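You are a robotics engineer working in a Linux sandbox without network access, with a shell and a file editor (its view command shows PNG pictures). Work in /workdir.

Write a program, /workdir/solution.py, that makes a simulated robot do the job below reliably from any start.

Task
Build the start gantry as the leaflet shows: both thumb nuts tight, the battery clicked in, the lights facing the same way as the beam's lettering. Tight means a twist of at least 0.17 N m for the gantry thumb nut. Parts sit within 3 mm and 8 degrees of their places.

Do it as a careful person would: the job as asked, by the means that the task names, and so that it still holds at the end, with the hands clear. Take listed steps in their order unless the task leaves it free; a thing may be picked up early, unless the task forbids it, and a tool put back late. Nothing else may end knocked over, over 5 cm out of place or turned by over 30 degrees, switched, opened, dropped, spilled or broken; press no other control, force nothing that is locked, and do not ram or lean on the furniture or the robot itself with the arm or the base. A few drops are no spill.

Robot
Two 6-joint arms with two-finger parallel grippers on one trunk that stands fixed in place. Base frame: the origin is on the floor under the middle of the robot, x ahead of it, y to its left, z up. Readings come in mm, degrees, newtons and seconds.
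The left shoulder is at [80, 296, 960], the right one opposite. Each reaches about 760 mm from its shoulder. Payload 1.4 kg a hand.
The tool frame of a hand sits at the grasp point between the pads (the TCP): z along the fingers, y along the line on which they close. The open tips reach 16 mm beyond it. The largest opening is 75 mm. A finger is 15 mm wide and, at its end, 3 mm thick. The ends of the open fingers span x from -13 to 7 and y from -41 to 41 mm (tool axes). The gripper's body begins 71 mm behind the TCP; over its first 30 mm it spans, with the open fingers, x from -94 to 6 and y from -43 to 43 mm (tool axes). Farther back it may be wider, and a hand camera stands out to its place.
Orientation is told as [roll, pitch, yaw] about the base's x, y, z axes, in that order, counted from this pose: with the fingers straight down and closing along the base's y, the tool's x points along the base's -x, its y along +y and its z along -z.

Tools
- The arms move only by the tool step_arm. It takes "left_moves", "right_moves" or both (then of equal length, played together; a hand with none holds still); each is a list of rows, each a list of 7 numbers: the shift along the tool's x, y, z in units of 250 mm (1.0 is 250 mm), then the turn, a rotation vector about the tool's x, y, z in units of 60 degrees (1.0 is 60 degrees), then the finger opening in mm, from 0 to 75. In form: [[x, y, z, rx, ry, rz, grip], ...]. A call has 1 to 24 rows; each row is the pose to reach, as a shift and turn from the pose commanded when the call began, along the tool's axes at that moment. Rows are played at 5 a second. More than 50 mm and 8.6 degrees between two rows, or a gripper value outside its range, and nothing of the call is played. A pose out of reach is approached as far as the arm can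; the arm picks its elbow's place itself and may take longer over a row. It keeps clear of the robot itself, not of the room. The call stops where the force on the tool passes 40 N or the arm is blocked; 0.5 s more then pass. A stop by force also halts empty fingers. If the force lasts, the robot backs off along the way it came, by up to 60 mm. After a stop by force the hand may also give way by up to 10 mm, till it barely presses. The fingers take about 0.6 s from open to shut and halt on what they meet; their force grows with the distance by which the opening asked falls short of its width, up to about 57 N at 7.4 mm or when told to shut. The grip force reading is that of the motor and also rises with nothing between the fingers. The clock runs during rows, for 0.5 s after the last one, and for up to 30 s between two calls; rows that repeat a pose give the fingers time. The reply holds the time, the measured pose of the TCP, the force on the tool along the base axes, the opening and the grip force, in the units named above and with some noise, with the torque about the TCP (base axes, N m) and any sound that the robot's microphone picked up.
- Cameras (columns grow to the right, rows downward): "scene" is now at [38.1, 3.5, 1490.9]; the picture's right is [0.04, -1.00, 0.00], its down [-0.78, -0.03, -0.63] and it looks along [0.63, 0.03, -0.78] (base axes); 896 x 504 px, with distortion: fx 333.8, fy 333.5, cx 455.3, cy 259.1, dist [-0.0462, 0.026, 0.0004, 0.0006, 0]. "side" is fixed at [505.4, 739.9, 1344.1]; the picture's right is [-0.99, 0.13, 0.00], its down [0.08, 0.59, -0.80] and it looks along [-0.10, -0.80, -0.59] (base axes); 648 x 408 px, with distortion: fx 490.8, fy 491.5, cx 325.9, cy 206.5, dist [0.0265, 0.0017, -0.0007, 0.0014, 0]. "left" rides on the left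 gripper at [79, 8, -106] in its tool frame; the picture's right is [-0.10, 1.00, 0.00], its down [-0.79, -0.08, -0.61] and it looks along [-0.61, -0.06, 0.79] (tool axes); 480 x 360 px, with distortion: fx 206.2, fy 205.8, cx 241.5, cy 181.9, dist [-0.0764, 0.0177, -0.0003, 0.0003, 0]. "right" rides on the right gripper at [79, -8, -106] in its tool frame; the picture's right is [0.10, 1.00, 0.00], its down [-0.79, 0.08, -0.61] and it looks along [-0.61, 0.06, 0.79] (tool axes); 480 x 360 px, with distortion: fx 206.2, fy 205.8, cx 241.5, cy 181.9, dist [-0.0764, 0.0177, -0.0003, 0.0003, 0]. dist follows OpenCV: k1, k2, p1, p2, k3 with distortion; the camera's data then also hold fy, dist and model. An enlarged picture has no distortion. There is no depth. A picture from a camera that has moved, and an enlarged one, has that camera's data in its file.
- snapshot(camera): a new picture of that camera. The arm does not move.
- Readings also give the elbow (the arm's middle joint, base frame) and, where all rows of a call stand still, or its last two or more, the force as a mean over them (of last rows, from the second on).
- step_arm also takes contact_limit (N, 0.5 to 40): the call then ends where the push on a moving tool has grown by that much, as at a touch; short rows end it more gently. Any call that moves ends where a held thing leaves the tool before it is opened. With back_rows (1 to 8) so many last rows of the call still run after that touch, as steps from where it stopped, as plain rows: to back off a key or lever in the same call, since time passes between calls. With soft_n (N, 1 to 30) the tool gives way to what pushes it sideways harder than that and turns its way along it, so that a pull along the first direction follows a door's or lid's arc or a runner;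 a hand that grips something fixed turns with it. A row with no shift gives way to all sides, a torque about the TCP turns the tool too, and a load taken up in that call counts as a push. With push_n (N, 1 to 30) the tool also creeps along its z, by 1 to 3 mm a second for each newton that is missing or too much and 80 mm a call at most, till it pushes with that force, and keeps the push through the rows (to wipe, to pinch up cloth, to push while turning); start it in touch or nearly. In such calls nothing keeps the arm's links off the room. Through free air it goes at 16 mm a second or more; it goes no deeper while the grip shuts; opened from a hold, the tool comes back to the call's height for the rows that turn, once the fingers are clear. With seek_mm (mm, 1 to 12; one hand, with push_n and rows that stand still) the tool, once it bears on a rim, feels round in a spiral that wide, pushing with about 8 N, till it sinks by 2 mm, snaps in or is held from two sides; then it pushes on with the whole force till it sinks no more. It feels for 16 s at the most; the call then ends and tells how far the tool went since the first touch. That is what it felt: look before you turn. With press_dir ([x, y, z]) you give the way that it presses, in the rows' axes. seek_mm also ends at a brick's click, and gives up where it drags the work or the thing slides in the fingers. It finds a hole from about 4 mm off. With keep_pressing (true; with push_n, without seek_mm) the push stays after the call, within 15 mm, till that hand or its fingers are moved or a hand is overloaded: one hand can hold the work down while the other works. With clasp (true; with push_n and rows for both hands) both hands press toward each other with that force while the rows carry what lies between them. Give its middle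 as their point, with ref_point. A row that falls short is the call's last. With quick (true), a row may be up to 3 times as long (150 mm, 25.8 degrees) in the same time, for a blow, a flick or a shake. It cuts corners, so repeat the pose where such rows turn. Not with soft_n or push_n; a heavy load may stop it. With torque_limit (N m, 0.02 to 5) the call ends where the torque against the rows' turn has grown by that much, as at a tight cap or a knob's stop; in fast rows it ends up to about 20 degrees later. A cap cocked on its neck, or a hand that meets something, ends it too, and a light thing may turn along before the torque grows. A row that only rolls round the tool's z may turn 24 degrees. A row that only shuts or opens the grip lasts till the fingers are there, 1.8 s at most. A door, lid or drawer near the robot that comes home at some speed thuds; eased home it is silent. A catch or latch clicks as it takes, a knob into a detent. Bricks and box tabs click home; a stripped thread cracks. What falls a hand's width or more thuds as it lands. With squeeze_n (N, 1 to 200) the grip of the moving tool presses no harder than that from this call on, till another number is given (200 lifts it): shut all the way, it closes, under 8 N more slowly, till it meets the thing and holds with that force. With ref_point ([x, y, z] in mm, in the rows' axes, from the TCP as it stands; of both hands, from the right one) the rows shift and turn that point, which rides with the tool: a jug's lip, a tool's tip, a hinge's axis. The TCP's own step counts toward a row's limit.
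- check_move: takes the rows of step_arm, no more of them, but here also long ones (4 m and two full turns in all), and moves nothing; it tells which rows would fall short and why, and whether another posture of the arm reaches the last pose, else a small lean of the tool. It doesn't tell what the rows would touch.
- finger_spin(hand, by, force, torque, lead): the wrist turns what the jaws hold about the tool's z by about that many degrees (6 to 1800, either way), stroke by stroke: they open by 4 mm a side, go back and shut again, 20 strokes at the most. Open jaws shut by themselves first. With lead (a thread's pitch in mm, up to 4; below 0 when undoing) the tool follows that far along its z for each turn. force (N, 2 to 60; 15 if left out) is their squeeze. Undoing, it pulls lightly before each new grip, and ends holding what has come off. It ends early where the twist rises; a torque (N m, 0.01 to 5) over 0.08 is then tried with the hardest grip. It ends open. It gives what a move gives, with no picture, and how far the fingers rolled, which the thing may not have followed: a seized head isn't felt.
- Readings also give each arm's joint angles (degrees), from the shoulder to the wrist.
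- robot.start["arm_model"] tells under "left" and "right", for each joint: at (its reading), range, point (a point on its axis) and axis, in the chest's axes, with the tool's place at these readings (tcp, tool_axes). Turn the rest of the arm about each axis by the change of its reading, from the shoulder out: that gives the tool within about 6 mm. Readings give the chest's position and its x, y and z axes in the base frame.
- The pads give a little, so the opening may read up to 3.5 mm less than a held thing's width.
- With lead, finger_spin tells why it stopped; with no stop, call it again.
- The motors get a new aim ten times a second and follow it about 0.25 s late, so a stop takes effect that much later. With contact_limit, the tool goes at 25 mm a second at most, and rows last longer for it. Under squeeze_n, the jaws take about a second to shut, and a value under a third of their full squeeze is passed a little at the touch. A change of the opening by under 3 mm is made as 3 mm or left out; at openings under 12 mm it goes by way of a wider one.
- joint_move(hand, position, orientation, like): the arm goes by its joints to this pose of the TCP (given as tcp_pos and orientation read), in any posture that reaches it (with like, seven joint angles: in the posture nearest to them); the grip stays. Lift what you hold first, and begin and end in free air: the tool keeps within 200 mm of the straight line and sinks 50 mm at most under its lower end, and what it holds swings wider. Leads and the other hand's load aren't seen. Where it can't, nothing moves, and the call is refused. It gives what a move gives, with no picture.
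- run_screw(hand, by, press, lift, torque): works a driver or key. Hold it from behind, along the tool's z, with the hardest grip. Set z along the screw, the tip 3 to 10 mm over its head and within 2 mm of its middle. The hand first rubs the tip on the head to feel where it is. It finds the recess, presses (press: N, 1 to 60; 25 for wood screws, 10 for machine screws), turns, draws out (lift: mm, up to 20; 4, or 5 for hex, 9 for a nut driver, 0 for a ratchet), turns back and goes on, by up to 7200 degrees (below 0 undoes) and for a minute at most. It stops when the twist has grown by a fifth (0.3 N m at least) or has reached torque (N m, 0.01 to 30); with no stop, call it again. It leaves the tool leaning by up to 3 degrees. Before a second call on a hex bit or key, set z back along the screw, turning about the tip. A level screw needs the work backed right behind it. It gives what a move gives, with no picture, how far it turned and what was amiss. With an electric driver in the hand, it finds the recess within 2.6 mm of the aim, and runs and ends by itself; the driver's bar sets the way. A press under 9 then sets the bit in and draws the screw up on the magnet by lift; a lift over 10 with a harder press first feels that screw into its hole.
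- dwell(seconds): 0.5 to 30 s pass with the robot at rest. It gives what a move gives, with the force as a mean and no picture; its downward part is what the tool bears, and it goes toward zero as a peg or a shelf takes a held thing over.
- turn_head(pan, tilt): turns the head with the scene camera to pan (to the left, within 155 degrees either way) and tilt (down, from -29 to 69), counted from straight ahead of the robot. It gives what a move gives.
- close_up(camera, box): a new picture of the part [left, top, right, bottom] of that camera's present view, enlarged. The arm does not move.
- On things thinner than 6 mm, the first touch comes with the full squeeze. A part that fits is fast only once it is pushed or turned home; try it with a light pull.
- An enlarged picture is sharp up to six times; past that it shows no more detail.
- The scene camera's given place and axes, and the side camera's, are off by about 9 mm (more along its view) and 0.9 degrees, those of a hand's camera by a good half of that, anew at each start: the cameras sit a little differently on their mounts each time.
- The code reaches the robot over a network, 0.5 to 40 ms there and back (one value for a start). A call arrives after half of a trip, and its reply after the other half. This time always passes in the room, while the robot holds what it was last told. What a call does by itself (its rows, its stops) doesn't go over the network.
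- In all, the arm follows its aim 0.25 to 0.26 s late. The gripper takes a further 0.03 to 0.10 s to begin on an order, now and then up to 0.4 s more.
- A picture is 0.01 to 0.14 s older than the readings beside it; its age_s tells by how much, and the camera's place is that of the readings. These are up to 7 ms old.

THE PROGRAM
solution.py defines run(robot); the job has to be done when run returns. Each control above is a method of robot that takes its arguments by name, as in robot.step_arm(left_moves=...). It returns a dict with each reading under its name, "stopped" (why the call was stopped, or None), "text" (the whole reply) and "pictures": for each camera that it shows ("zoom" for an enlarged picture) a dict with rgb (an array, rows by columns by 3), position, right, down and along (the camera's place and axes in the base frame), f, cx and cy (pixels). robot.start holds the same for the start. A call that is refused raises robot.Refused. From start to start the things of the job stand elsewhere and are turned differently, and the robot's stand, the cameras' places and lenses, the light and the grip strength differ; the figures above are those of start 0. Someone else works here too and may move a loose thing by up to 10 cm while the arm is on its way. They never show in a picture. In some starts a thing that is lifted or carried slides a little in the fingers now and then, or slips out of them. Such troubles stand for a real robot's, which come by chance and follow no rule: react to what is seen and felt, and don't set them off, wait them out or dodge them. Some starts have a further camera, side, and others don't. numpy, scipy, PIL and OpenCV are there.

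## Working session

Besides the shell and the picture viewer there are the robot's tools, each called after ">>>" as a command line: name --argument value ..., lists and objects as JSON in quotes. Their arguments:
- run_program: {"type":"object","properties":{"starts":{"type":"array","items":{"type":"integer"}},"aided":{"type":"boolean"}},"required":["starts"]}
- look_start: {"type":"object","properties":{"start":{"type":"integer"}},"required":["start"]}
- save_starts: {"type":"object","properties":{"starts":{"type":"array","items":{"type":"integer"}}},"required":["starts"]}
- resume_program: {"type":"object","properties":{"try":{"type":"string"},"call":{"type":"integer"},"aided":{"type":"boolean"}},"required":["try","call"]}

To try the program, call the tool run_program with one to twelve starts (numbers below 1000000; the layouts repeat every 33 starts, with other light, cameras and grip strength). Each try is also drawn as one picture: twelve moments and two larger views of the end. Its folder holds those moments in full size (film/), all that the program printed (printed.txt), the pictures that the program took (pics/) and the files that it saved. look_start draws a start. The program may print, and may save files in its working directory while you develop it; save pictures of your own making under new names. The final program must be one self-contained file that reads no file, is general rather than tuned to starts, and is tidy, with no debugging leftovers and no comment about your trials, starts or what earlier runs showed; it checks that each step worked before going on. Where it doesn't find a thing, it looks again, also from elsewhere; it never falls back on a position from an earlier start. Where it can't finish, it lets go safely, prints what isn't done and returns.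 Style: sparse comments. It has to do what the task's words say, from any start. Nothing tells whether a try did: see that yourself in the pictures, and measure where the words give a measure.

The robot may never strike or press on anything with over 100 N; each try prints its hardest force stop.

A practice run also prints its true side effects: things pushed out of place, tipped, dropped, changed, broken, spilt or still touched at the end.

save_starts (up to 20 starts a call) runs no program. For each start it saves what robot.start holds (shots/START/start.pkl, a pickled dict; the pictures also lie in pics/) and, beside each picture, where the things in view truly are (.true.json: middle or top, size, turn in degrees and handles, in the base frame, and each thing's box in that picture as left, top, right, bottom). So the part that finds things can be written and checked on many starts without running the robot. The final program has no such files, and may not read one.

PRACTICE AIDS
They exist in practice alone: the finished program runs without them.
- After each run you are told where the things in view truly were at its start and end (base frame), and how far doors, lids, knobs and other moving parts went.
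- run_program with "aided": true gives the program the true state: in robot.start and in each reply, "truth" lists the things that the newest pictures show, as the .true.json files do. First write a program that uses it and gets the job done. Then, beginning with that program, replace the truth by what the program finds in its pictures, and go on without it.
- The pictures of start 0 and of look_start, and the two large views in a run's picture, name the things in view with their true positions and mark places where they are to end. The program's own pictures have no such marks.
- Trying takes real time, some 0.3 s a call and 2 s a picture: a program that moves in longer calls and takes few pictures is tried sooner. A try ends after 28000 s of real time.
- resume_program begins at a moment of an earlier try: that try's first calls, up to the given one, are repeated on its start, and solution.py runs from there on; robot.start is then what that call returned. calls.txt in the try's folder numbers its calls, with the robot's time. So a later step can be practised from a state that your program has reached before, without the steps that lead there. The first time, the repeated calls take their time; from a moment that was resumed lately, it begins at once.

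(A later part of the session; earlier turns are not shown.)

```bash
cd /workdir && ls runs/036_start117 runs/036_start111 && cat lg.sh br.sh mt.py && ./lg.sh 036 117 | cut -c1-220 | head -150
```

```text
runs/036_start111:
calls.txt
ck0000_get_ready.pkl
ck0058_make_room.pkl
ck0151_steptower1.pkl
ck0226_steptower2.pkl
ck0318_stepbeam.pkl
ck0394_stepnut1.pkl
ck0587_stepnut2.pkl
ck0771_stepbattery.pkl
ck0859_stepredlight.pkl
ck0923_stepgreenlight.pkl
ck1004_stepyellowlight.pkl
ck1117_stepflag.pkl
ck1488_stand_down.pkl
f001_table.jpg
f002_leaflet.jpg
f003_base.jpg
f004_beam.jpg
f005_rack.jpg
f006_battery.jpg
f007_flag.jpg
f008_redlight.jpg
f009_yellowlight.jpg
f010_greenlight.jpg
f011_tower1.jpg
f012_tower1.jpg
f013_tower1.jpg
f014_tower1.jpg
f015_tower2.jpg
f016_tower2.jpg
f017_tower2.jpg
f018_tower2.jpg
f019_nut1.jpg
f020_nut2.jpg
f021_left.jpg
f022_base.jpg
f023_left.jpg
f024_base.jpg
f025_left.jpg
f026_base.jpg
f027_right.jpg
f028_base.jpg
f029_right.jpg
f030_base.jpg
f031_right.jpg
f032_base.jpg
f033_base.jpg
f034_beam.jpg
f035_beam.jpg
f036_beam.jpg
f037_beam.jpg
f038_beam.jpg
f039_beam.jpg
f040_base.jpg
f041_beam.jpg
f042_beam.jpg
f043_yellowlight.jpg
f044_yellowlight.jpg
f045_yellowlight.jpg
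f046_yellowlight.jpg
f047_yellowlight.jpg
f048_yellowlight.jpg
f049_base.jpg
f050_yellowlight.jpg
f051_yellowlight.jpg
f052_base.jpg
f053_base.jpg
f054_base.jpg
f055_base.jpg
f056_base.jpg
f057_base.jpg
f058_base.jpg
f059_base.jpg
f060_tower1.jpg
f061_tower1.jpg
f062_tower1.jpg
f063_tower1.jpg
f064_tower1.jpg
f065_tower1.jpg
f066_base.jpg
f067_base.jpg
f068_base.jpg
f069_tower1.jpg
f070_base.jpg
f071_tower1.jpg
f072_tower1.jpg
f073_base.jpg
f074_tower1.jpg
f075_base.jpg
f076_tower1.jpg
f077_tower1.jpg
f078_base.jpg
f079_tower1.jpg
f080_base.jpg
f081_tower1.jpg
f082_tower1.jpg
f083_base.jpg
f084_tower1.jpg
f085_base.jpg
f086_tower1.jpg
f087_tower1.jpg
f088_base.jpg
f089_tower1.jpg
f090_base.jpg
f091_tower1.jpg
f092_tower1.jpg
f093_base.jpg
f094_tower1.jpg
f095_base.jpg
f096_tower1.jpg
f097_base.jpg
f098_tower1.jpg
f099_base.jpg
f100_tower1.jpg
f101_base.jpg
f102_tower1.jpg
f103_base.jpg
f104_tower1.jpg
f105_base.jpg
f106_tower1.jpg
f107_base.jpg
f108_tower1.jpg
f109_tower2.jpg
f110_tower2.jpg
f111_tower2.jpg
f112_tower2.jpg
f113_tower2.jpg
f114_tower2.jpg
f115_tower2.jpg
f116_tower2.jpg
f117_tower2.jpg
f118_tower2.jpg
f119_tower2.jpg
f120_base.jpg
f121_base.jpg
f122_base.jpg
f123_tower2.jpg
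f124_base.jpg
f125_tower2.jpg
f126_base.jpg
f127_tower2.jpg
f128_base.jpg
f129_tower2.jpg
f130_base.jpg
f131_tower2.jpg
f132_base.jpg
f133_tower2.jpg
f134_base.jpg
f135_tower2.jpg
f136_base.jpg
f137_tower2.jpg
f138_base.jpg
f139_tower2.jpg
f140_base.jpg
f141_tower2.jpg
f142_base.jpg
f143_tower2.jpg
f144_base.jpg
f145_tower2.jpg
f146_base.jpg
f147_tower2.jpg
f148_base.jpg
f149_tower2.jpg
f150_base.jpg
f151_tower2.jpg
f152_base.jpg
f153_tower2.jpg
f154_base.jpg
f155_tower2.jpg
f156_base.jpg
f157_tower2.jpg
f158_beam.jpg
f159_beam.jpg
f160_beam.jpg
f161_beam.jpg
f162_beam.jpg
f163_beam.jpg
f164_base.jpg
f165_base.jpg
f166_beam.jpg
f167_base.jpg
f168_beam.jpg
f169_base.jpg
f170_beam.jpg
f171_base.jpg
f172_beam.jpg
f173_base.jpg
f174_beam.jpg
f175_base.jpg
f176_beam.jpg
f177_base.jpg
f178_beam.jpg
f179_base.jpg
f180_beam.jpg
f181_base.jpg
f182_beam.jpg
f183_base.jpg
f184_beam.jpg
f185_base.jpg
f186_beam.jpg
f187_base.jpg
f188_beam.jpg
f189_base.jpg
f190_beam.jpg
f191_base.jpg
f192_beam.jpg
f193_base.jpg
f194_beam.jpg
f195_base.jpg
f196_beam.jpg
f197_nut1.jpg
f198_nut1.jpg
f199_nut1.jpg
f200_nut1.jpg
f201_nut1.jpg
f202_nut1.jpg
f203_base.jpg
f204_base.jpg
f205_base.jpg
f206_nut1.jpg
f207_base.jpg
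f208_nut1.jpg
f209_base.jpg
f210_nut1.jpg
f211_base.jpg
f212_nut1.jpg
f213_base.jpg
f214_nut1.jpg
f215_base.jpg
f216_nut1.jpg
f217_base.jpg
f218_nut1.jpg
f219_base.jpg
f220_nut1.jpg
f221_base.jpg
f222_nut1.jpg
f223_base.jpg
f224_nut1.jpg
f225_base.jpg
f226_nut1.jpg
f227_base.jpg
f228_nut1.jpg
f229_base.jpg
f230_nut1.jpg
f231_base.jpg
f232_nut1.jpg
f233_base.jpg
f234_nut1.jpg
f235_nut1.jpg
f236_base.jpg
f237_nut1.jpg
f238_base.jpg
f239_nut1.jpg
f240_base.jpg
f241_nut1.jpg
f242_base.jpg
f243_nut1.jpg
f244_base.jpg
f245_nut1.jpg
f246_base.jpg
f247_nut1.jpg
f248_base.jpg
f249_nut1.jpg
f250_base.jpg
f251_nut1.jpg
f252_base.jpg
f253_nut1.jpg
f254_base.jpg
f255_nut1.jpg
f256_base.jpg
f257_nut1.jpg
f258_nut2.jpg
f259_nut2.jpg
f260_nut2.jpg
f261_nut2.jpg
f262_nut2.jpg
f263_nut2.jpg
f264_base.jpg
f265_base.jpg
f266_base.jpg
f267_nut2.jpg
f268_base.jpg
f269_nut2.jpg
f270_base.jpg
f271_nut2.jpg
f272_base.jpg
f273_nut2.jpg
f274_base.jpg
f275_nut2.jpg
f276_base.jpg
f277_nut2.jpg
f278_base.jpg
f279_nut2.jpg
f280_base.jpg
f281_nut2.jpg
f282_base.jpg
f283_nut2.jpg
f284_base.jpg
f285_nut2.jpg
f286_base.jpg
f287_nut2.jpg
f288_base.jpg
f289_nut2.jpg
f290_base.jpg
f291_nut2.jpg
f292_nut2.jpg
f293_base.jpg
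f294_nut2.jpg
f295_base.jpg
f296_nut2.jpg
f297_base.jpg
f298_nut2.jpg
f299_base.jpg
f300_nut2.jpg
f301_base.jpg
f302_nut2.jpg
f303_base.jpg
f304_nut2.jpg
f305_base.jpg
f306_nut2.jpg
f307_base.jpg
f308_nut2.jpg
f309_base.jpg
f310_nut2.jpg
f311_base.jpg
f312_nut2.jpg
f313_base.jpg
f314_nut2.jpg
f315_battery.jpg
f316_battery.jpg
f317_battery.jpg
f318_battery.jpg
f319_battery.jpg
f320_battery.jpg
f321_base.jpg
f322_battery.jpg
f323_battery.jpg
f324_battery.jpg
f325_battery.jpg
f326_battery.jpg
f327_battery.jpg
f328_battery.jpg
f329_battery.jpg
f330_beam.jpg
f331_base.jpg
f332_beam.jpg
f333_battery.jpg
f334_beam.jpg
f335_battery.jpg
f336_beam.jpg
f337_battery.jpg
f338_beam.jpg
f339_battery.jpg
f340_beam.jpg
f341_battery.jpg
f342_beam.jpg
f343_battery.jpg
f344_beam.jpg
f345_battery.jpg
f346_beam.jpg
f347_battery.jpg
f348_redlight.jpg
f349_redlight.jpg
f350_redlight.jpg
f351_redlight.jpg
f352_redlight.jpg
f353_redlight.jpg
f354_beam.jpg
f355_base.jpg
f356_beam.jpg
f357_redlight.jpg
f358_beam.jpg
f359_redlight.jpg
f360_beam.jpg
f361_redlight.jpg
f362_beam.jpg
f363_redlight.jpg
f364_beam.jpg
f365_redlight.jpg
f366_beam.jpg
f367_redlight.jpg
f368_beam.jpg
f369_redlight.jpg
f370_beam.jpg
f371_redlight.jpg
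f372_beam.jpg
f373_redlight.jpg
f374_beam.jpg
f375_redlight.jpg
f376_beam.jpg
f377_redlight.jpg
f378_beam.jpg
f379_redlight.jpg
f380_greenlight.jpg
f381_greenlight.jpg
f382_greenlight.jpg
f383_greenlight.jpg
f384_greenlight.jpg
f385_greenlight.jpg
f386_beam.jpg
f387_base.jpg
f388_beam.jpg
f389_greenlight.jpg
f390_beam.jpg
f391_greenlight.jpg
f392_beam.jpg
f393_greenlight.jpg
f394_beam.jpg
f395_greenlight.jpg
f396_beam.jpg
f397_greenlight.jpg
f398_beam.jpg
f399_greenlight.jpg
f400_beam.jpg
f401_greenlight.jpg
f402_beam.jpg
f403_greenlight.jpg
f404_beam.jpg
f405_greenlight.jpg
f406_beam.jpg
f407_greenlight.jpg
f408_beam.jpg
f409_greenlight.jpg
f410_beam.jpg
f411_greenlight.jpg
f412_beam.jpg
f413_greenlight.jpg
f414_beam.jpg
f415_greenlight.jpg
f416_yellowlight.jpg
f417_yellowlight.jpg
f418_yellowlight.jpg
f419_yellowlight.jpg
f420_yellowlight.jpg
f421_yellowlight.jpg
f422_base.jpg
f423_yellowlight.jpg
f424_yellowlight.jpg
f425_yellowlight.jpg
f426_yellowlight.jpg
f427_yellowlight.jpg
f428_yellowlight.jpg
f429_yellowlight.jpg
f430_yellowlight.jpg
f431_base.jpg
f432_yellowlight.jpg
f433_yellowlight.jpg
f434_yellowlight.jpg
f435_yellowlight.jpg
f436_yellowlight.jpg
f437_yellowlight.jpg
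f438_yellowlight.jpg
f439_yellowlight.jpg
f440_beam.jpg
f441_base.jpg
f442_beam.jpg
f443_yellowlight.jpg
f444_beam.jpg
f445_yellowlight.jpg
f446_beam.jpg
f447_yellowlight.jpg
f448_beam.jpg
f449_yellowlight.jpg
f450_beam.jpg
f451_yellowlight.jpg
f452_beam.jpg
f453_yellowlight.jpg
f454_beam.jpg
f455_yellowlight.jpg
f456_beam.jpg
f457_yellowlight.jpg
f458_beam.jpg
f459_yellowlight.jpg
f460_beam.jpg
f461_yellowlight.jpg
f462_flag.jpg
f463_flag.jpg
f464_flag.jpg
f465_flag.jpg
f466_flag.jpg
f467_flag.jpg
f468_flag.jpg
f469_flag.jpg
f470_flag.jpg
f471_flag.jpg
f472_flag.jpg
f473_flag.jpg
f474_flag.jpg
f475_flag.jpg
f476_flag.jpg
f477_flag.jpg
f478_flag.jpg
f479_flag.jpg
f480_base.jpg
f481_flag.jpg
f482_flag.jpg
f483_flag.jpg
f484_flag.jpg
f485_base.jpg
f486_flag.jpg
f487_flag.jpg
f488_flag.jpg
f489_flag.jpg
f490_flag.jpg
f491_flag.jpg
f492_flag.jpg
f493_flag.jpg
f494_base.jpg
f495_flag.jpg
f496_flag.jpg
f497_flag.jpg
f498_flag.jpg
f499_base.jpg
f500_flag.jpg
f501_flag.jpg
f502_flag.jpg
f503_flag.jpg
f504_base.jpg
f505_flag.jpg
f506_flag.jpg
f507_flag.jpg
f508_flag.jpg
f509_base.jpg
f510_flag.jpg
f511_flag.jpg
f512_flag.jpg
f513_flag.jpg
f514_base.jpg
f515_flag.jpg
f516_flag.jpg
f517_flag.jpg
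f518_flag.jpg
f519_flag.jpg
f520_flag.jpg
f521_flag.jpg
f522_flag.jpg
f523_flag.jpg
f524_flag.jpg
f525_flag.jpg
f526_flag.jpg
f527_flag.jpg
f528_flag.jpg
f529_flag.jpg
f530_flag.jpg
f531_base.jpg
f532_flag.jpg
f533_flag.jpg
f534_flag.jpg
f535_flag.jpg
f536_base.jpg
f537_flag.jpg
f538_flag.jpg
f539_flag.jpg
f540_flag.jpg
f541_flag.jpg
f542_flag.jpg
f543_flag.jpg
f544_flag.jpg
f545_base.jpg
f546_flag.jpg
f547_flag.jpg
f548_flag.jpg
f549_flag.jpg
f550_base.jpg
f551_flag.jpg
f552_flag.jpg
f553_flag.jpg
f554_flag.jpg
f555_base.jpg
f556_flag.jpg
f557_flag.jpg
f558_flag.jpg
f559_flag.jpg
f560_base.jpg
f561_flag.jpg
f562_flag.jpg
f563_flag.jpg
f564_flag.jpg
f565_base.jpg
f566_flag.jpg
f567_flag.jpg
f568_flag.jpg
f569_flag.jpg
f570_flag.jpg
f571_flag.jpg
f572_flag.jpg
f573_flag.jpg
f574_flag.jpg
f575_flag.jpg
f576_flag.jpg
f577_flag.jpg
f578_flag.jpg
f579_flag.jpg
f580_flag.jpg
f581_flag.jpg
f582_base.jpg
f583_flag.jpg
f584_flag.jpg
f585_flag.jpg
f586_flag.jpg
f587_base.jpg
f588_flag.jpg
f589_flag.jpg
f590_flag.jpg
f591_flag.jpg
f592_flag.jpg
f593_flag.jpg
f594_flag.jpg
f595_flag.jpg
f596_base.jpg
f597_flag.jpg
f598_flag.jpg
f599_flag.jpg
f600_flag.jpg
f601_base.jpg
f602_flag.jpg
f603_flag.jpg
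f604_flag.jpg
f605_flag.jpg
f606_base.jpg
f607_flag.jpg
f608_flag.jpg
f609_flag.jpg
f610_flag.jpg
f611_base.jpg
f612_flag.jpg
f613_flag.jpg
f614_flag.jpg
f615_flag.jpg
f616_base.jpg
f617_flag.jpg
f618_flag.jpg
f619_flag.jpg
f620_flag.jpg
f621_flag.jpg
f622_flag.jpg
f623_flag.jpg
f624_flag.jpg
f625_flag.jpg
f626_flag.jpg
f627_flag.jpg
f628_flag.jpg
f629_flag.jpg
f630_flag.jpg
f631_flag.jpg
f632_flag.jpg
f633_base.jpg
f634_flag.jpg
f635_flag.jpg
f636_flag.jpg
f637_flag.jpg
f638_base.jpg
f639_flag.jpg
f640_flag.jpg
f641_flag.jpg
f642_flag.jpg
f643_flag.jpg
f644_flag.jpg
f645_flag.jpg
f646_flag.jpg
f647_base.jpg
f648_flag.jpg
f649_flag.jpg
f650_flag.jpg
f651_flag.jpg
f652_base.jpg
f653_flag.jpg
f654_flag.jpg
f655_flag.jpg
f656_flag.jpg
f657_base.jpg
f658_flag.jpg
f659_flag.jpg
f660_flag.jpg
f661_flag.jpg
f662_base.jpg
f663_flag.jpg
f664_flag.jpg
f665_flag.jpg
f666_flag.jpg
f667_base.jpg
f668_flag.jpg
f669_flag.jpg
f670_flag.jpg
f671_flag.jpg
film
film.png
log.pkl
log.txt
pics
printed.txt
solution.py

runs/036_start117:
calls.txt
ck0000_get_ready.pkl
ck0053_make_room.pkl
ck0082_steptower1.pkl
ck0155_steptower2.pkl
ck0296_stepbeam.pkl
ck0388_stepnut1.pkl
ck0602_stepnut2.pkl
ck0817_stepbattery.pkl
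ck1037_stepredlight.pkl
ck1088_stepgreenlight.pkl
ck1148_stepyellowlight.pkl
ck1203_stepflag.pkl
ck1348_stand_down.pkl
ck1352_stepbattery.pkl
ck1354_stepredlight.pkl
ck1356_stepgreenlight.pkl
ck1358_stepyellowlight.pkl
ck1360_stepflag.pkl
ck1362_stand_down.pkl
f001_table.jpg
f002_leaflet.jpg
f003_base.jpg
f004_beam.jpg
f005_beam.jpg
f006_beam.jpg
f007_beam.jpg
f008_rack.jpg
f009_battery.jpg
f010_flag.jpg
f011_redlight.jpg
f012_yellowlight.jpg
f013_greenlight.jpg
f014_tower1.jpg
f015_tower2.jpg
f016_nut1.jpg
f017_nut2.jpg
f018_left.jpg
f019_base.jpg
f020_left.jpg
f021_base.jpg
f022_left.jpg
f023_base.jpg
f024_right.jpg
f025_base.jpg
f026_right.jpg
f027_base.jpg
f028_right.jpg
f029_base.jpg
f030_base.jpg
f031_yellowlight.jpg
f032_yellowlight.jpg
f033_yellowlight.jpg
f034_yellowlight.jpg
f035_yellowlight.jpg
f036_yellowlight.jpg
f037_base.jpg
f038_yellowlight.jpg
f039_yellowlight.jpg
f040_tower1.jpg
f041_tower1.jpg
f042_tower1.jpg
f043_tower1.jpg
f044_tower1.jpg
f045_tower1.jpg
f046_tower1.jpg
f047_base.jpg
f048_base.jpg
f049_base.jpg
f050_tower1.jpg
f051_base.jpg
f052_tower1.jpg
f053_base.jpg
f054_tower1.jpg
f055_base.jpg
f056_tower1.jpg
f057_base.jpg
f058_tower1.jpg
f059_base.jpg
f060_tower1.jpg
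f061_base.jpg
f062_tower1.jpg
f063_base.jpg
f064_tower1.jpg
f065_tower1.jpg
f066_base.jpg
f067_tower1.jpg
f068_base.jpg
f069_tower1.jpg
f070_base.jpg
f071_tower1.jpg
f072_base.jpg
f073_tower1.jpg
f074_base.jpg
f075_tower1.jpg
f076_base.jpg
f077_tower1.jpg
f078_base.jpg
f079_tower1.jpg
f080_base.jpg
f081_tower1.jpg
f082_base.jpg
f083_tower1.jpg
f084_base.jpg
f085_tower1.jpg
f086_tower2.jpg
f087_tower2.jpg
f088_tower2.jpg
f089_redlight.jpg
f090_redlight.jpg
f091_tower2.jpg
f092_tower2.jpg
f093_tower2.jpg
f094_tower2.jpg
f095_tower2.jpg
f096_tower2.jpg
f097_tower2.jpg
f098_tower2.jpg
f099_tower2.jpg
f100_tower2.jpg
f101_tower2.jpg
f102_tower2.jpg
f103_tower2.jpg
f104_base.jpg
f105_tower2.jpg
f106_tower2.jpg
f107_tower2.jpg
f108_tower2.jpg
f109_tower2.jpg
f110_tower2.jpg
f111_tower2.jpg
f112_tower2.jpg
f113_base.jpg
f114_base.jpg
f115_base.jpg
f116_tower2.jpg
f117_base.jpg
f118_tower2.jpg
f119_base.jpg
f120_tower2.jpg
f121_base.jpg
f122_tower2.jpg
f123_base.jpg
f124_tower2.jpg
f125_base.jpg
f126_tower2.jpg
f127_base.jpg
f128_tower2.jpg
f129_base.jpg
f130_tower2.jpg
f131_base.jpg
f132_tower2.jpg
f133_base.jpg
f134_tower2.jpg
f135_base.jpg
f136_tower2.jpg
f137_base.jpg
f138_tower2.jpg
f139_base.jpg
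f140_tower2.jpg
f141_base.jpg
f142_tower2.jpg
f143_base.jpg
f144_tower2.jpg
f145_base.jpg
f146_tower2.jpg
f147_base.jpg
f148_tower2.jpg
f149_base.jpg
f150_tower2.jpg
f151_beam.jpg
f152_beam.jpg
f153_beam.jpg
f154_beam.jpg
f155_beam.jpg
f156_beam.jpg
f157_base.jpg
f158_beam.jpg
f159_beam.jpg
f160_beam.jpg
f161_beam.jpg
f162_beam.jpg
f163_beam.jpg
f164_beam.jpg
f165_beam.jpg
f166_base.jpg
f167_base.jpg
f168_base.jpg
f169_beam.jpg
f170_base.jpg
f171_beam.jpg
f172_base.jpg
f173_beam.jpg
f174_base.jpg
f175_beam.jpg
f176_base.jpg
f177_beam.jpg
f178_base.jpg
f179_beam.jpg
f180_base.jpg
f181_beam.jpg
f182_base.jpg
f183_beam.jpg
f184_base.jpg
f185_beam.jpg
f186_base.jpg
f187_beam.jpg
f188_base.jpg
f189_beam.jpg
f190_base.jpg
f191_beam.jpg
f192_base.jpg
f193_beam.jpg
f194_base.jpg
f195_beam.jpg
f196_nut1.jpg
f197_nut1.jpg
f198_nut1.jpg
f199_nut1.jpg
f200_nut1.jpg
f201_nut1.jpg
f202_base.jpg
f203_base.jpg
f204_base.jpg
f205_nut1.jpg
f206_base.jpg
f207_nut1.jpg
f208_base.jpg
f209_nut1.jpg
f210_base.jpg
f211_nut1.jpg
f212_base.jpg
f213_nut1.jpg
f214_base.jpg
f215_nut1.jpg
f216_base.jpg
f217_nut1.jpg
f218_base.jpg
f219_nut1.jpg
f220_base.jpg
f221_nut1.jpg
f222_base.jpg
f223_nut1.jpg
f224_base.jpg
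f225_nut1.jpg
f226_base.jpg
f227_nut1.jpg
f228_base.jpg
f229_nut1.jpg
f230_base.jpg
f231_nut1.jpg
f232_base.jpg
f233_nut1.jpg
f234_nut1.jpg
f235_base.jpg
f236_nut1.jpg
f237_base.jpg
f238_nut1.jpg
f239_base.jpg
f240_nut1.jpg
f241_base.jpg
f242_nut1.jpg
f243_base.jpg
f244_nut1.jpg
f245_base.jpg
f246_nut1.jpg
f247_base.jpg
f248_nut1.jpg
f249_base.jpg
f250_nut1.jpg
f251_base.jpg
f252_nut1.jpg
f253_base.jpg
f254_nut1.jpg
f255_base.jpg
f256_nut1.jpg
f257_base.jpg
f258_nut1.jpg
f259_nut2.jpg
f260_nut2.jpg
f261_nut2.jpg
f262_nut2.jpg
f263_nut2.jpg
f264_nut2.jpg
f265_nut2.jpg
f266_nut2.jpg
f267_nut2.jpg
f268_base.jpg
f269_base.jpg
f270_base.jpg
f271_nut2.jpg
f272_base.jpg
f273_nut2.jpg
< truncated lines 990-993 >
...ut2.jpg
f278_base.jpg
f279_nut2.jpg
f280_base.jpg
f281_nut2.jpg
f282_base.jpg
f283_nut2.jpg
f284_base.jpg
f285_nut2.jpg
f286_base.jpg
f287_nut2.jpg
f288_base.jpg
f289_nut2.jpg
f290_base.jpg
f291_nut2.jpg
f292_base.jpg
f293_nut2.jpg
f294_base.jpg
f295_nut2.jpg
f296_nut2.jpg
f297_base.jpg
f298_nut2.jpg
f299_base.jpg
f300_nut2.jpg
f301_base.jpg
f302_nut2.jpg
f303_base.jpg
f304_nut2.jpg
f305_base.jpg
f306_nut2.jpg
f307_base.jpg
f308_nut2.jpg
f309_base.jpg
f310_nut2.jpg
f311_base.jpg
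f312_nut2.jpg
f313_base.jpg
f314_nut2.jpg
f315_base.jpg
f316_nut2.jpg
f317_base.jpg
f318_nut2.jpg
f319_base.jpg
f320_nut2.jpg
f321_battery.jpg
f322_battery.jpg
f323_battery.jpg
f324_battery.jpg
f325_battery.jpg
f326_battery.jpg
f327_base.jpg
f328_battery.jpg
f329_battery.jpg
f330_battery.jpg
f331_battery.jpg
f332_battery.jpg
f333_battery.jpg
f334_battery.jpg
f335_battery.jpg
f336_battery.jpg
f337_battery.jpg
f338_battery.jpg
f339_battery.jpg
f340_battery.jpg
f341_battery.jpg
f342_battery.jpg
f343_battery.jpg
f344_battery.jpg
f345_battery.jpg
f346_battery.jpg
f347_base.jpg
f348_battery.jpg
f349_battery.jpg
f350_battery.jpg
f351_battery.jpg
f352_battery.jpg
f353_battery.jpg
f354_battery.jpg
f355_battery.jpg
f356_battery.jpg
f357_battery.jpg
f358_base.jpg
f359_battery.jpg
f360_battery.jpg
f361_battery.jpg
f362_battery.jpg
f363_battery.jpg
f364_battery.jpg
f365_battery.jpg
f366_battery.jpg
f367_base.jpg
f368_battery.jpg
f369_battery.jpg
f370_battery.jpg
f371_battery.jpg
f372_battery.jpg
f373_battery.jpg
f374_battery.jpg
f375_battery.jpg
f376_beam.jpg
f377_base.jpg
f378_beam.jpg
f379_battery.jpg
f380_beam.jpg
f381_battery.jpg
f382_beam.jpg
f383_battery.jpg
f384_beam.jpg
f385_battery.jpg
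f386_beam.jpg
f387_battery.jpg
f388_beam.jpg
f389_battery.jpg
f390_beam.jpg
f391_battery.jpg
f392_beam.jpg
f393_battery.jpg
f394_beam.jpg
f395_battery.jpg
f396_beam.jpg
f397_battery.jpg
f398_beam.jpg
f399_battery.jpg
f400_beam.jpg
f401_battery.jpg
f402_beam.jpg
f403_battery.jpg
f404_beam.jpg
f405_redlight.jpg
f406_redlight.jpg
f407_redlight.jpg
f408_redlight.jpg
f409_redlight.jpg
f410_redlight.jpg
f411_beam.jpg
f412_base.jpg
f413_beam.jpg
f414_redlight.jpg
f415_beam.jpg
f416_redlight.jpg
f417_beam.jpg
f418_redlight.jpg
f419_beam.jpg
f420_redlight.jpg
f421_beam.jpg
f422_redlight.jpg
f423_beam.jpg
f424_redlight.jpg
f425_beam.jpg
f426_redlight.jpg
f427_beam.jpg
f428_redlight.jpg
f429_beam.jpg
f430_redlight.jpg
f431_beam.jpg
f432_redlight.jpg
f433_greenlight.jpg
f434_greenlight.jpg
f435_greenlight.jpg
f436_greenlight.jpg
f437_greenlight.jpg
f438_greenlight.jpg
f439_beam.jpg
f440_base.jpg
f441_beam.jpg
f442_greenlight.jpg
f443_beam.jpg
f444_greenlight.jpg
f445_greenlight.jpg
f446_beam.jpg
f447_greenlight.jpg
f448_beam.jpg
f449_greenlight.jpg
f450_greenlight.jpg
f451_beam.jpg
f452_greenlight.jpg
f453_beam.jpg
f454_greenlight.jpg
f455_greenlight.jpg
f456_beam.jpg
f457_greenlight.jpg
f458_beam.jpg
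f459_greenlight.jpg
f460_greenlight.jpg
f461_beam.jpg
f462_greenlight.jpg
f463_beam.jpg
f464_greenlight.jpg
f465_greenlight.jpg
f466_beam.jpg
f467_greenlight.jpg
f468_beam.jpg
f469_greenlight.jpg
f470_yellowlight.jpg
f471_yellowlight.jpg
f472_yellowlight.jpg
f473_yellowlight.jpg
f474_yellowlight.jpg
f475_yellowlight.jpg
f476_beam.jpg
f477_base.jpg
f478_beam.jpg
f479_yellowlight.jpg
f480_beam.jpg
f481_yellowlight.jpg
f482_beam.jpg
f483_yellowlight.jpg
f484_beam.jpg
f485_yellowlight.jpg
f486_beam.jpg
f487_yellowlight.jpg
f488_beam.jpg
f489_yellowlight.jpg
f490_beam.jpg
f491_yellowlight.jpg
f492_beam.jpg
f493_yellowlight.jpg
f494_beam.jpg
f495_yellowlight.jpg
f496_beam.jpg
f497_yellowlight.jpg
f498_flag.jpg
f499_flag.jpg
f500_flag.jpg
f501_flag.jpg
f502_flag.jpg
f503_flag.jpg
f504_flag.jpg
f505_flag.jpg
f506_flag.jpg
f507_flag.jpg
f508_flag.jpg
f509_flag.jpg
f510_flag.jpg
f511_flag.jpg
f512_beam.jpg
f513_base.jpg
f514_beam.jpg
f515_flag.jpg
f516_beam.jpg
f517_flag.jpg
f518_beam.jpg
f519_flag.jpg
f520_beam.jpg
f521_flag.jpg
f522_beam.jpg
f523_flag.jpg
f524_beam.jpg
f525_flag.jpg
f526_beam.jpg
f527_flag.jpg
f528_beam.jpg
f529_flag.jpg
f530_beam.jpg
f531_flag.jpg
f532_beam.jpg
f533_flag.jpg
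f534_beam.jpg
f535_flag.jpg
f536_beam.jpg
f537_flag.jpg
f538_base.jpg
f539_flag.jpg
f540_flag.jpg
f541_flag.jpg
f542_flag.jpg
f543_beam.jpg
f544_base.jpg
f545_beam.jpg
f546_flag.jpg
f547_beam.jpg
f548_flag.jpg
f549_flag.jpg
f550_beam.jpg
f551_flag.jpg
f552_beam.jpg
f553_flag.jpg
f554_beam.jpg
f555_flag.jpg
f556_beam.jpg
f557_flag.jpg
f558_beam.jpg
f559_flag.jpg
f560_beam.jpg
f561_flag.jpg
f562_beam.jpg
f563_flag.jpg
f564_beam.jpg
f565_flag.jpg
f566_beam.jpg
f567_flag.jpg
f568_beam.jpg
f569_flag.jpg
f570_beam.jpg
f571_battery.jpg
f572_beam.jpg
f573_redlight.jpg
f574_beam.jpg
f575_greenlight.jpg
f576_beam.jpg
f577_yellowlight.jpg
f578_beam.jpg
f579_flag.jpg
film
film.png
log.pkl
log.txt
pics
printed.txt
solution.py
#!/bin/bash
# lg.sh RUN START [a]: notes of a run (a = with vision lines)
f=runs/$1_start$2/log.txt; [ -f $f ] || { echo "no $f"; exit; }
if [ -z "$3" ]; then grep -v '^      f' $f; else cat $f; fi | sed -E 's/ +/ /g; s/\[ /[/g; s/([0-9]\.[0-9])[0-9]+/\1/g' | cut -c1-150
#!/bin/bash
# br.sh RUN: brief of each start: troubles, sounds, stops, last line
for d in runs/$1_start*; do s=${d##*start}; echo "## $s: $(./lg.sh $1 $s | grep -E 'TROUBLE|SAYS|REFUSED|afresh|shove|gone' | sed -E 's/^ ?([0-9]+) \[[0-9]+\]/\1/; s/TROUBLE the/T/; s/does not lie as expected/unexp/' | cut -c1-${2:-70} | head -${3:-14} | tr '\n' '|')"; done
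"""mt.py RUN k1 k2 ... : montage of trace pictures, each scaled to 480 wide"""
import sys,glob,cv2,numpy as np
d='runs/%s_start%s'%tuple(sys.argv[1].split(':'))
ims=[]
for k in sys.argv[2:]:
    f=glob.glob(f'{d}/f{int(k):03d}_*')[0] if k.isdigit() else f'{d}/{k}'
    im=cv2.imread(f);s=480/im.shape[1];im=cv2.resize(im,None,fx=s,fy=s,interpolation=cv2.INTER_AREA)
    o=np.zeros((360,480,3),np.uint8);o[:im.shape[0]]=im[:360];cv2.putText(o,k[-20:],(2,354),0,.5,(0,255,255),1);ims.append(o)
c=min(len(ims),3 if len(ims)!=4 else 2)
while len(ims)%c: ims.append(np.zeros_like(ims[0]))
cv2.imwrite('v/m.png',np.vstack([np.hstack(ims[i:i+c]) for i in range(0,len(ims),c)]))
 66 [55] site [413.7 -17.1] 94 cost 1.4 from [413.7 -17.1]
 66 [55] site beam [29.7 35.5 ]
 66 [55] == staging yellow light blocking False later None right 6.8 to [461.3 -439.2 740. ]
 90 [68] width 23.0 of 24 force 54.0
 103 [79] put down at height -0.3 off [-2.1 -0.5 -0.1 0.0 0.8 -0.0]
 107 [84] == tower 1: left cost 1.4 tilt 30 stop None
 121 [96] width 23.5 of 24 force 54.1
 127 [103] witness merit 0.9 of 2 from [-46.5 -233.7 24.5]
 139 [123] aligned 2 [-0.2 0.8 154.6 0.3 -0.6 -0.1] way [0.1 -0.0] sd [0.1 0.1 0.1 0.0 0.1 0.2]
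 140 [124] sunk [0.4 1.2 141.5 1.7 -1.6 -0.0]
 140 [128] seen [0.3 0.8 141.7 1.7 -1.6 -0.1 ]
 140 [128] felt [0.3 0.1 140.7 1.7 -1.6 -0.1]
 144 [133] lowered [-0.2 0.6 89.0 0.2 -0.4 -0.1]
 148 [138] lowered [-0.2 0.5 11.8 0. -0.1 -0.1]
 150 [143] lowered [0.0 0.1 0.4 0.0 -0.1 -0.1]
 151 [148] pressed [0.0 0.0 0.1 0.0 -0.1 -0.1]
 157 [156] seated ['left camera', 'right camera'] [-0.1 0.0 -0.2 -0.1 -0.0 -0.2]
 157 [157] == tower 2: right cost 1.7 tilt 45 stop None
 169 [165] TROUBLE the tower 2 is no longer there
 171 [168] ['red light'] seem gone in scene camera
 171 [170] ['red light'] seem gone in scene camera
 171 [171] == tower 2: right cost 2.9 tilt 75 stop None
 182 [180] TROUBLE the tower 2 is no longer there
 186 [184] ['red light'] seem gone in scene camera
 186 [185] ['red light'] seem gone in scene camera
 186 [185] == tower 2: right cost 3.2 tilt 45 stop None
 193 [191] TROUBLE the tower 2 is no longer there
 195 [195] == tower 2: left cost 5.3 tilt 15 stop [300. -60. 740.]
 212 [208] width 23.5 of 24 force 53.8
 225 [219] put down at height 0.6 off [-3.0 3.1 0.7 0.8 0.4 -0.2]
 229 [224] == tower 2: right cost 2.0 tilt 15 stop None
 249 [238] width 23.5 of 24 force 53.7
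 254 [244] witness merit 0.9 of 8 from [-37.7 227.9 58.4]
 266 [264] aligned 2 [0.3 0.8 155.4 0.5 0.2 0.8] way [0.1 0.0] sd [0.1 0.1 0.2 0.1 0.1 0.2]
 268 [265] sunk [0.0 1.1 144.6 1.8 0.6 0.8]
 268 [269] seen [0.1 0.8 145.3 1.7 0.6 0.8]
 268 [269] felt [0.1 0.1 144.1 1.7 0.6 0.8]
 271 [274] lowered [0.2 0.1 86.4 0.3 0.2 -0.1 ]
 274 [279] lowered [0.1 0.0 12.8 0.0 0.1 -0.0]
 276 [284] lowered [0.5 -0.3 1.1 -0.4 -0.0 0.2]
 278 [289] pressed [0.4 -0.1 -0.2 -0.4 0.0 0.2]
 284 [297] seated ['right camera', 'left camera'] [0.2 -0.0 0.1 -0.2 0.0 -0.1]
 284 [298] == beam: right cost 6.9 tilt 0 stop [260. -160. 740.]
 304 [312] width 25.8 of 26 force 54.2
 321 [324] put down at height -0.2 off [-3.8 -1.2 1.5 -0.6 0.7 0.0]
 325 [329] == beam: right cost 2.7 tilt 15 stop None
 342 [342] width 25.3 of 26 force 53.9
 348 [348] witness merit 0.9 of 35 from [-245.3 182.0 140.6]
 355 [361] aligned 1 [0.1 -0.3 36.4 -0.5 -0.0 0.0] way [0.1 0.0] sd [0.2 0.2 0.1 0.0 0.2 0.0]
 357 [362] sunk [-0.7 0.7 24.6 0.6 0.7 0.0]
 357 [366] seen [-0.8 0.7 24.9 0.6 0.7 -0.0]
 359 [371] lowered [0.2 0.7 8.4 0.6 0.3 -0.0]
 361 [376] lowered [-0.4 0.3 0.0 -0.0 0.0 -0.0]
 363 [381] pressed [-0.4 0.3 -0.3 0.0 0.1 -0.1]
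 369 [389] seated ['right camera', 'left camera'] [-0.5 0.1 -0.1 0.2 0.1 -0.2 ]
 369 [390] == nut 1: left cost 2.9 tilt 45 stop None
 389 [405] width 24.6 of 25.2 force 54.2
 397 [411] witness merit 0.5 of 2 from [-7.4 -227.8 69.3]
 417 [443] aligned 3 [-0.7 -0.6 13.7 0.9 -0.0 0.3] way [0.1 -0.1 ] sd [0.1 0.1 0.1 0.1 0.3 0.6 ]
 418 [444] sunk [0.6 0.7 2.3 2.1 -1.2 0.4 ]
 418 [448] seen [0.4 0.5 2.4 2.1 -1.2 0.3]
 418 [448] felt [0.4 0.0 2.2 2.1 -1.2 0.3]
 420 [453] pressed [0.2 0.1 -0.0 2.1 -0.9 0.1]
 426 [461] seated ['left camera', 'right camera'] [0.1 -0.0 -0.0 -0.5 -0.2 -0.5]
 426 [461] == screw nut 1 left stroke 241.7
 447 [479] SAYS stopped in row 3 (left hand): the torque grew by the amount asked; the commanded pose is n []
 448 [480] stroke off [-0.3 -0.2 0.9 0.3 -0.5 -136.5] lag -0.0 m -0.0
 451 [484] nut [0.1 -0.0 6.3] base [408.6 -17.7] 94.1
 453 [486] width 24.8 of 25.2 force 53.8
 460 [492] twists [0. 0.1 0.1 0.1 0.0 0.0 0.0] turned 13.4
 472 [496] stroke off [0.3 0.0 -1.6 -0.0 -0.0 0.5] lag 1.6 m 0.1
 481 [501] nut [0.1 -0.0 6.1 ] base [407.9 -19.0] 94.0
 498 [507] stroke off [1.9 3.0 -0.1 -0.2 -0.2 0.9] lag 1.5 m 0.0
 507 [512] nut [0.0 -0.0 5.8] base [407.6 -19.1] 94.0
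 522 [517] stroke off [2.3 2.9 -0.8 -0.0 -0.2 0.9] lag 1.5 m 0.1
 531 [522] nut [0.0 -0.0 5.0] base [407.6 -19.4] 93.9
 545 [525] stroke off [2.6 3.6 -1.4 -0. -0.2 0.8] lag 1.3 m 0.1
 554 [530] nut [-0.0 -0.0 4.5 ] base [407.7 -19.2] 93.9
 568 [534] stroke off [2.5 3.3 -2.2 0.1 -0.0 1.1] lag 1.7 m 0.1
 577 [539] nut [-0.0 -0.0 3.9] base [408.0 -19.3] 94.0
 593 [544] stroke off [2.2 2.9 -2.7 0.2 0.0 1.1] lag 1.7 m 0.0
 602 [549] nut [-0.0 0.0 3.3] base [407.7 -19.5] 93.9
 615 [552] stroke off [2.4 3.3 -0.8 0.0 -0.2 1.1] lag 1.7 m 0.0
 624 [557] nut [-0.1 -0. 2. ] base [407.5 -19.2] 93.9
 638 [561] stroke off [2.6 3.9 -0.7 0.2 -0.1 0.9] lag 1.4 m 0.1
 647 [566] nut [-0.2 0. 1.5] base [407.5 -19.0] 93.9
 660 [569] stroke off [2.6 3.5 -0.6 0.2 -0.3 0.7] lag 1.3 m 0.1
 669 [574] nut [-0.2 0. 0.8] base [407.7 -18.8] 93.9
 677 [577] SAYS stopped in row 13 (left hand): the torque grew by the amount asked; the commanded pose is []
 678 [578] stroke off [0.2 1.9 0.0 0.7 -0.3 163.5] lag 0.9 m 0.0
 682 [582] nut [-0.3 0. 0.7] base [407.5 -19.2] 93.9
 683 [583] width 24.8 of 25.2 force 53.8
 700 [598] twists [0. 0.2 0.2 0.2 0.2 0.2 0.2 0.3 0.3 0.3 0.3 0.3 0.3 0.3 0.4 0.4] turned 19.2
 704 [603] seated ['left camera'] [-0.0 0.1 0.3 0.1 -0.5 0.1]
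 704 [604] == nut 2: right cost 2.6 tilt 30 stop None
 719 [614] TROUBLE a move fell short
 721 [618] == nut 2: right cost 3.2 tilt 15 stop None
 737 [630] width 24.6 of 25.2 force 53.1
 744 [636] witness merit 0.9 of 6 from [-120.8 203.6 24.0]
 759 [659] aligned 2 [0.0 -0.1 12.6 0.2 -1.1 0.5 ] way [0.1 0.0] sd [0.2 0.3 0.1 0.3 0.2 0.5]
 760 [660] sunk [0.1 0.6 3.3 1.5 -1.0 0.4]
 760 [664] seen [0.1 0.4 3.2 1.4 -1.1 0.5]
 760 [664] felt [0.0 0.3 3.0 1.4 -1.1 0.5]
 762 [669] pressed [0.5 -1.5 0.4 1.0 -0.5 0.7]
 768 [677] seated ['right camera', 'left camera'] [-0.6 -0.0 0.1 0.0 2.0 -0.6]
 768 [677] == screw nut 2 right stroke 241.7
 793 [692] SAYS stopped in row 3 (right hand): the torque grew by the amount asked; the commanded pose is []
 794 [693] stroke off [0.1 -0.2 -0.6 -0.2 -0.1 -136.4] lag -0.0 m 0.0
 797 [697] nut [-0.1 -0.0 5.7] base [408.3 -18.3] 94.0
 800 [700] width 24.6 of 25.2 force 54.0
 807 [706] twists [0. 0.0 0.0 0.0 0.0 0.0 0.0] turned 12.5
 820 [710] stroke off [-0.3 0.8 -3.1 -0.1 0.0 0.5] lag 1.4 m 0.1
 829 [715] nut [-0.2 -0.1 5.4] base [408.8 -19.1] 93.9
 846 [721] stroke off [-1.3 1.8 -5.5 -0.2 0.3 0.6] lag 1.3 m 0.1
 855 [726] nut [-0.2 -0.1 4.9] base [408.9 -18.9] 93.8
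 870 [731] stroke off [-1.2 1.9 -2.4 0.0 0.2 0.8] lag 1.6 m 0.1
 880 [736] nut [-0.2 -0.1 4.4 ] base [409.1 -19.0] 93.9
 895 [741] stroke off [-1.6 3.0 -1.7 0.1 -0.0 0.7] lag 1.3 m 0.0
 903 [746] nut [-0.3 -0.2 3.7] base [409.0 -19.2] 93.9
 918 [750] stroke off [-1.3 2.6 -2.0 0.1 0.0 0.6] lag 1.3 m 0.1
 926 [755] nut [-0.3 -0.2 2.9] base [409.2 -19.2] 93.9
 939 [758] stroke off [-1.3 2.5 -1.7 0.2 -0.0 0.6] lag 1.3 m 0.0
 948 [763] nut [-0.3 -0.3 2.4] base [409.2 -19.4] 93.8
 962 [766] stroke off [-1.1 2.7 -1.3 0.2 0.0 0.9] lag 1.6 m 0.0
 970 [771] nut [-0.3 -0.3 2.0] base [409.4 -19.6] 93.9
 985 [775] stroke off [-1.9 2.8 -1.9 0.0 -0.1 0.6] lag 1.1 m 0.1
 993 [780] nut [-0.3 -0.3 1.4] base [409.2 -19.3] 93.8
 1008 [784] stroke off [-0.9 3.6 -1.8 0.2 -0.1 0.8] lag 1.3 m 0.1
 1017 [789] nut [-0.4 -0.4 0.9] base [409.3 -19.1] 93.9
 1024 [792] SAYS stopped in row 12 (right hand): the torque grew by the amount asked; the commanded pose is []
 1025 [793] stroke off [-0.8 1.9 -1.4 0.1 -0.2 164.4] lag 0.1 m -0.0
 1029 [797] nut [-0.4 -0.4 0.8] base [409.6 -19.8] 93.8
 1031 [799] width 24.4 of 25.2 force 53.4
 1047 [813] twists [0. 0.2 0.2 0.2 0.2 0.2 0.2 0.3 0.3 0.3 0.4 0.3 0.3 0.4 0.4] turned 14.7
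 1051 [818] seated ['right camera'] [-0.0 -0.1 0.2 -0.2 -1.1 -0.1 ]
 1051 [819] == battery: left cost 9.2 tilt 1 stop [300. 277. 748.5]
 1075 [835] width 45.1 of 46.0 force 54.1
 1088 [846] put down at height 0.4 off [-6.2 0.2 0.8 -0.0 1.7 -0.0]
 1092 [851] == battery: left cost 5.7 tilt 38 stop [280. -80. 740.]
 1104 [861] width 25.3 of 26.0 force 54.2
 1116 [865] SAYS stopped in row 17 (left hand): the held thing left the tool; the commanded pose is now the []
 1117 [866] TROUBLE stopped in row 17 (left hand): the held thing left the tool; the commanded pose is now the measured one
 1134 [891] == battery: right cost 9.6 tilt 15 stop [240. -263. 748.5]
 1145 [899] TROUBLE a move fell short
 1149 [903] ['red light'] seem gone in scene camera
 1149 [904] ['red light'] seem gone in scene camera
 1149 [904] == battery: right cost 9.6 tilt 15 stop [240. -263. 748.5]
 1163 [917] width 45.3 of 46.0 force 53.7
 1176 [928] put down at height 0.3 off [-6.2 -1.3 1.0 -0.1 2.6 -0.2]
 1179 [933] == battery: right cost 5.7 tilt 38 stop [260. 80. 740.]
```

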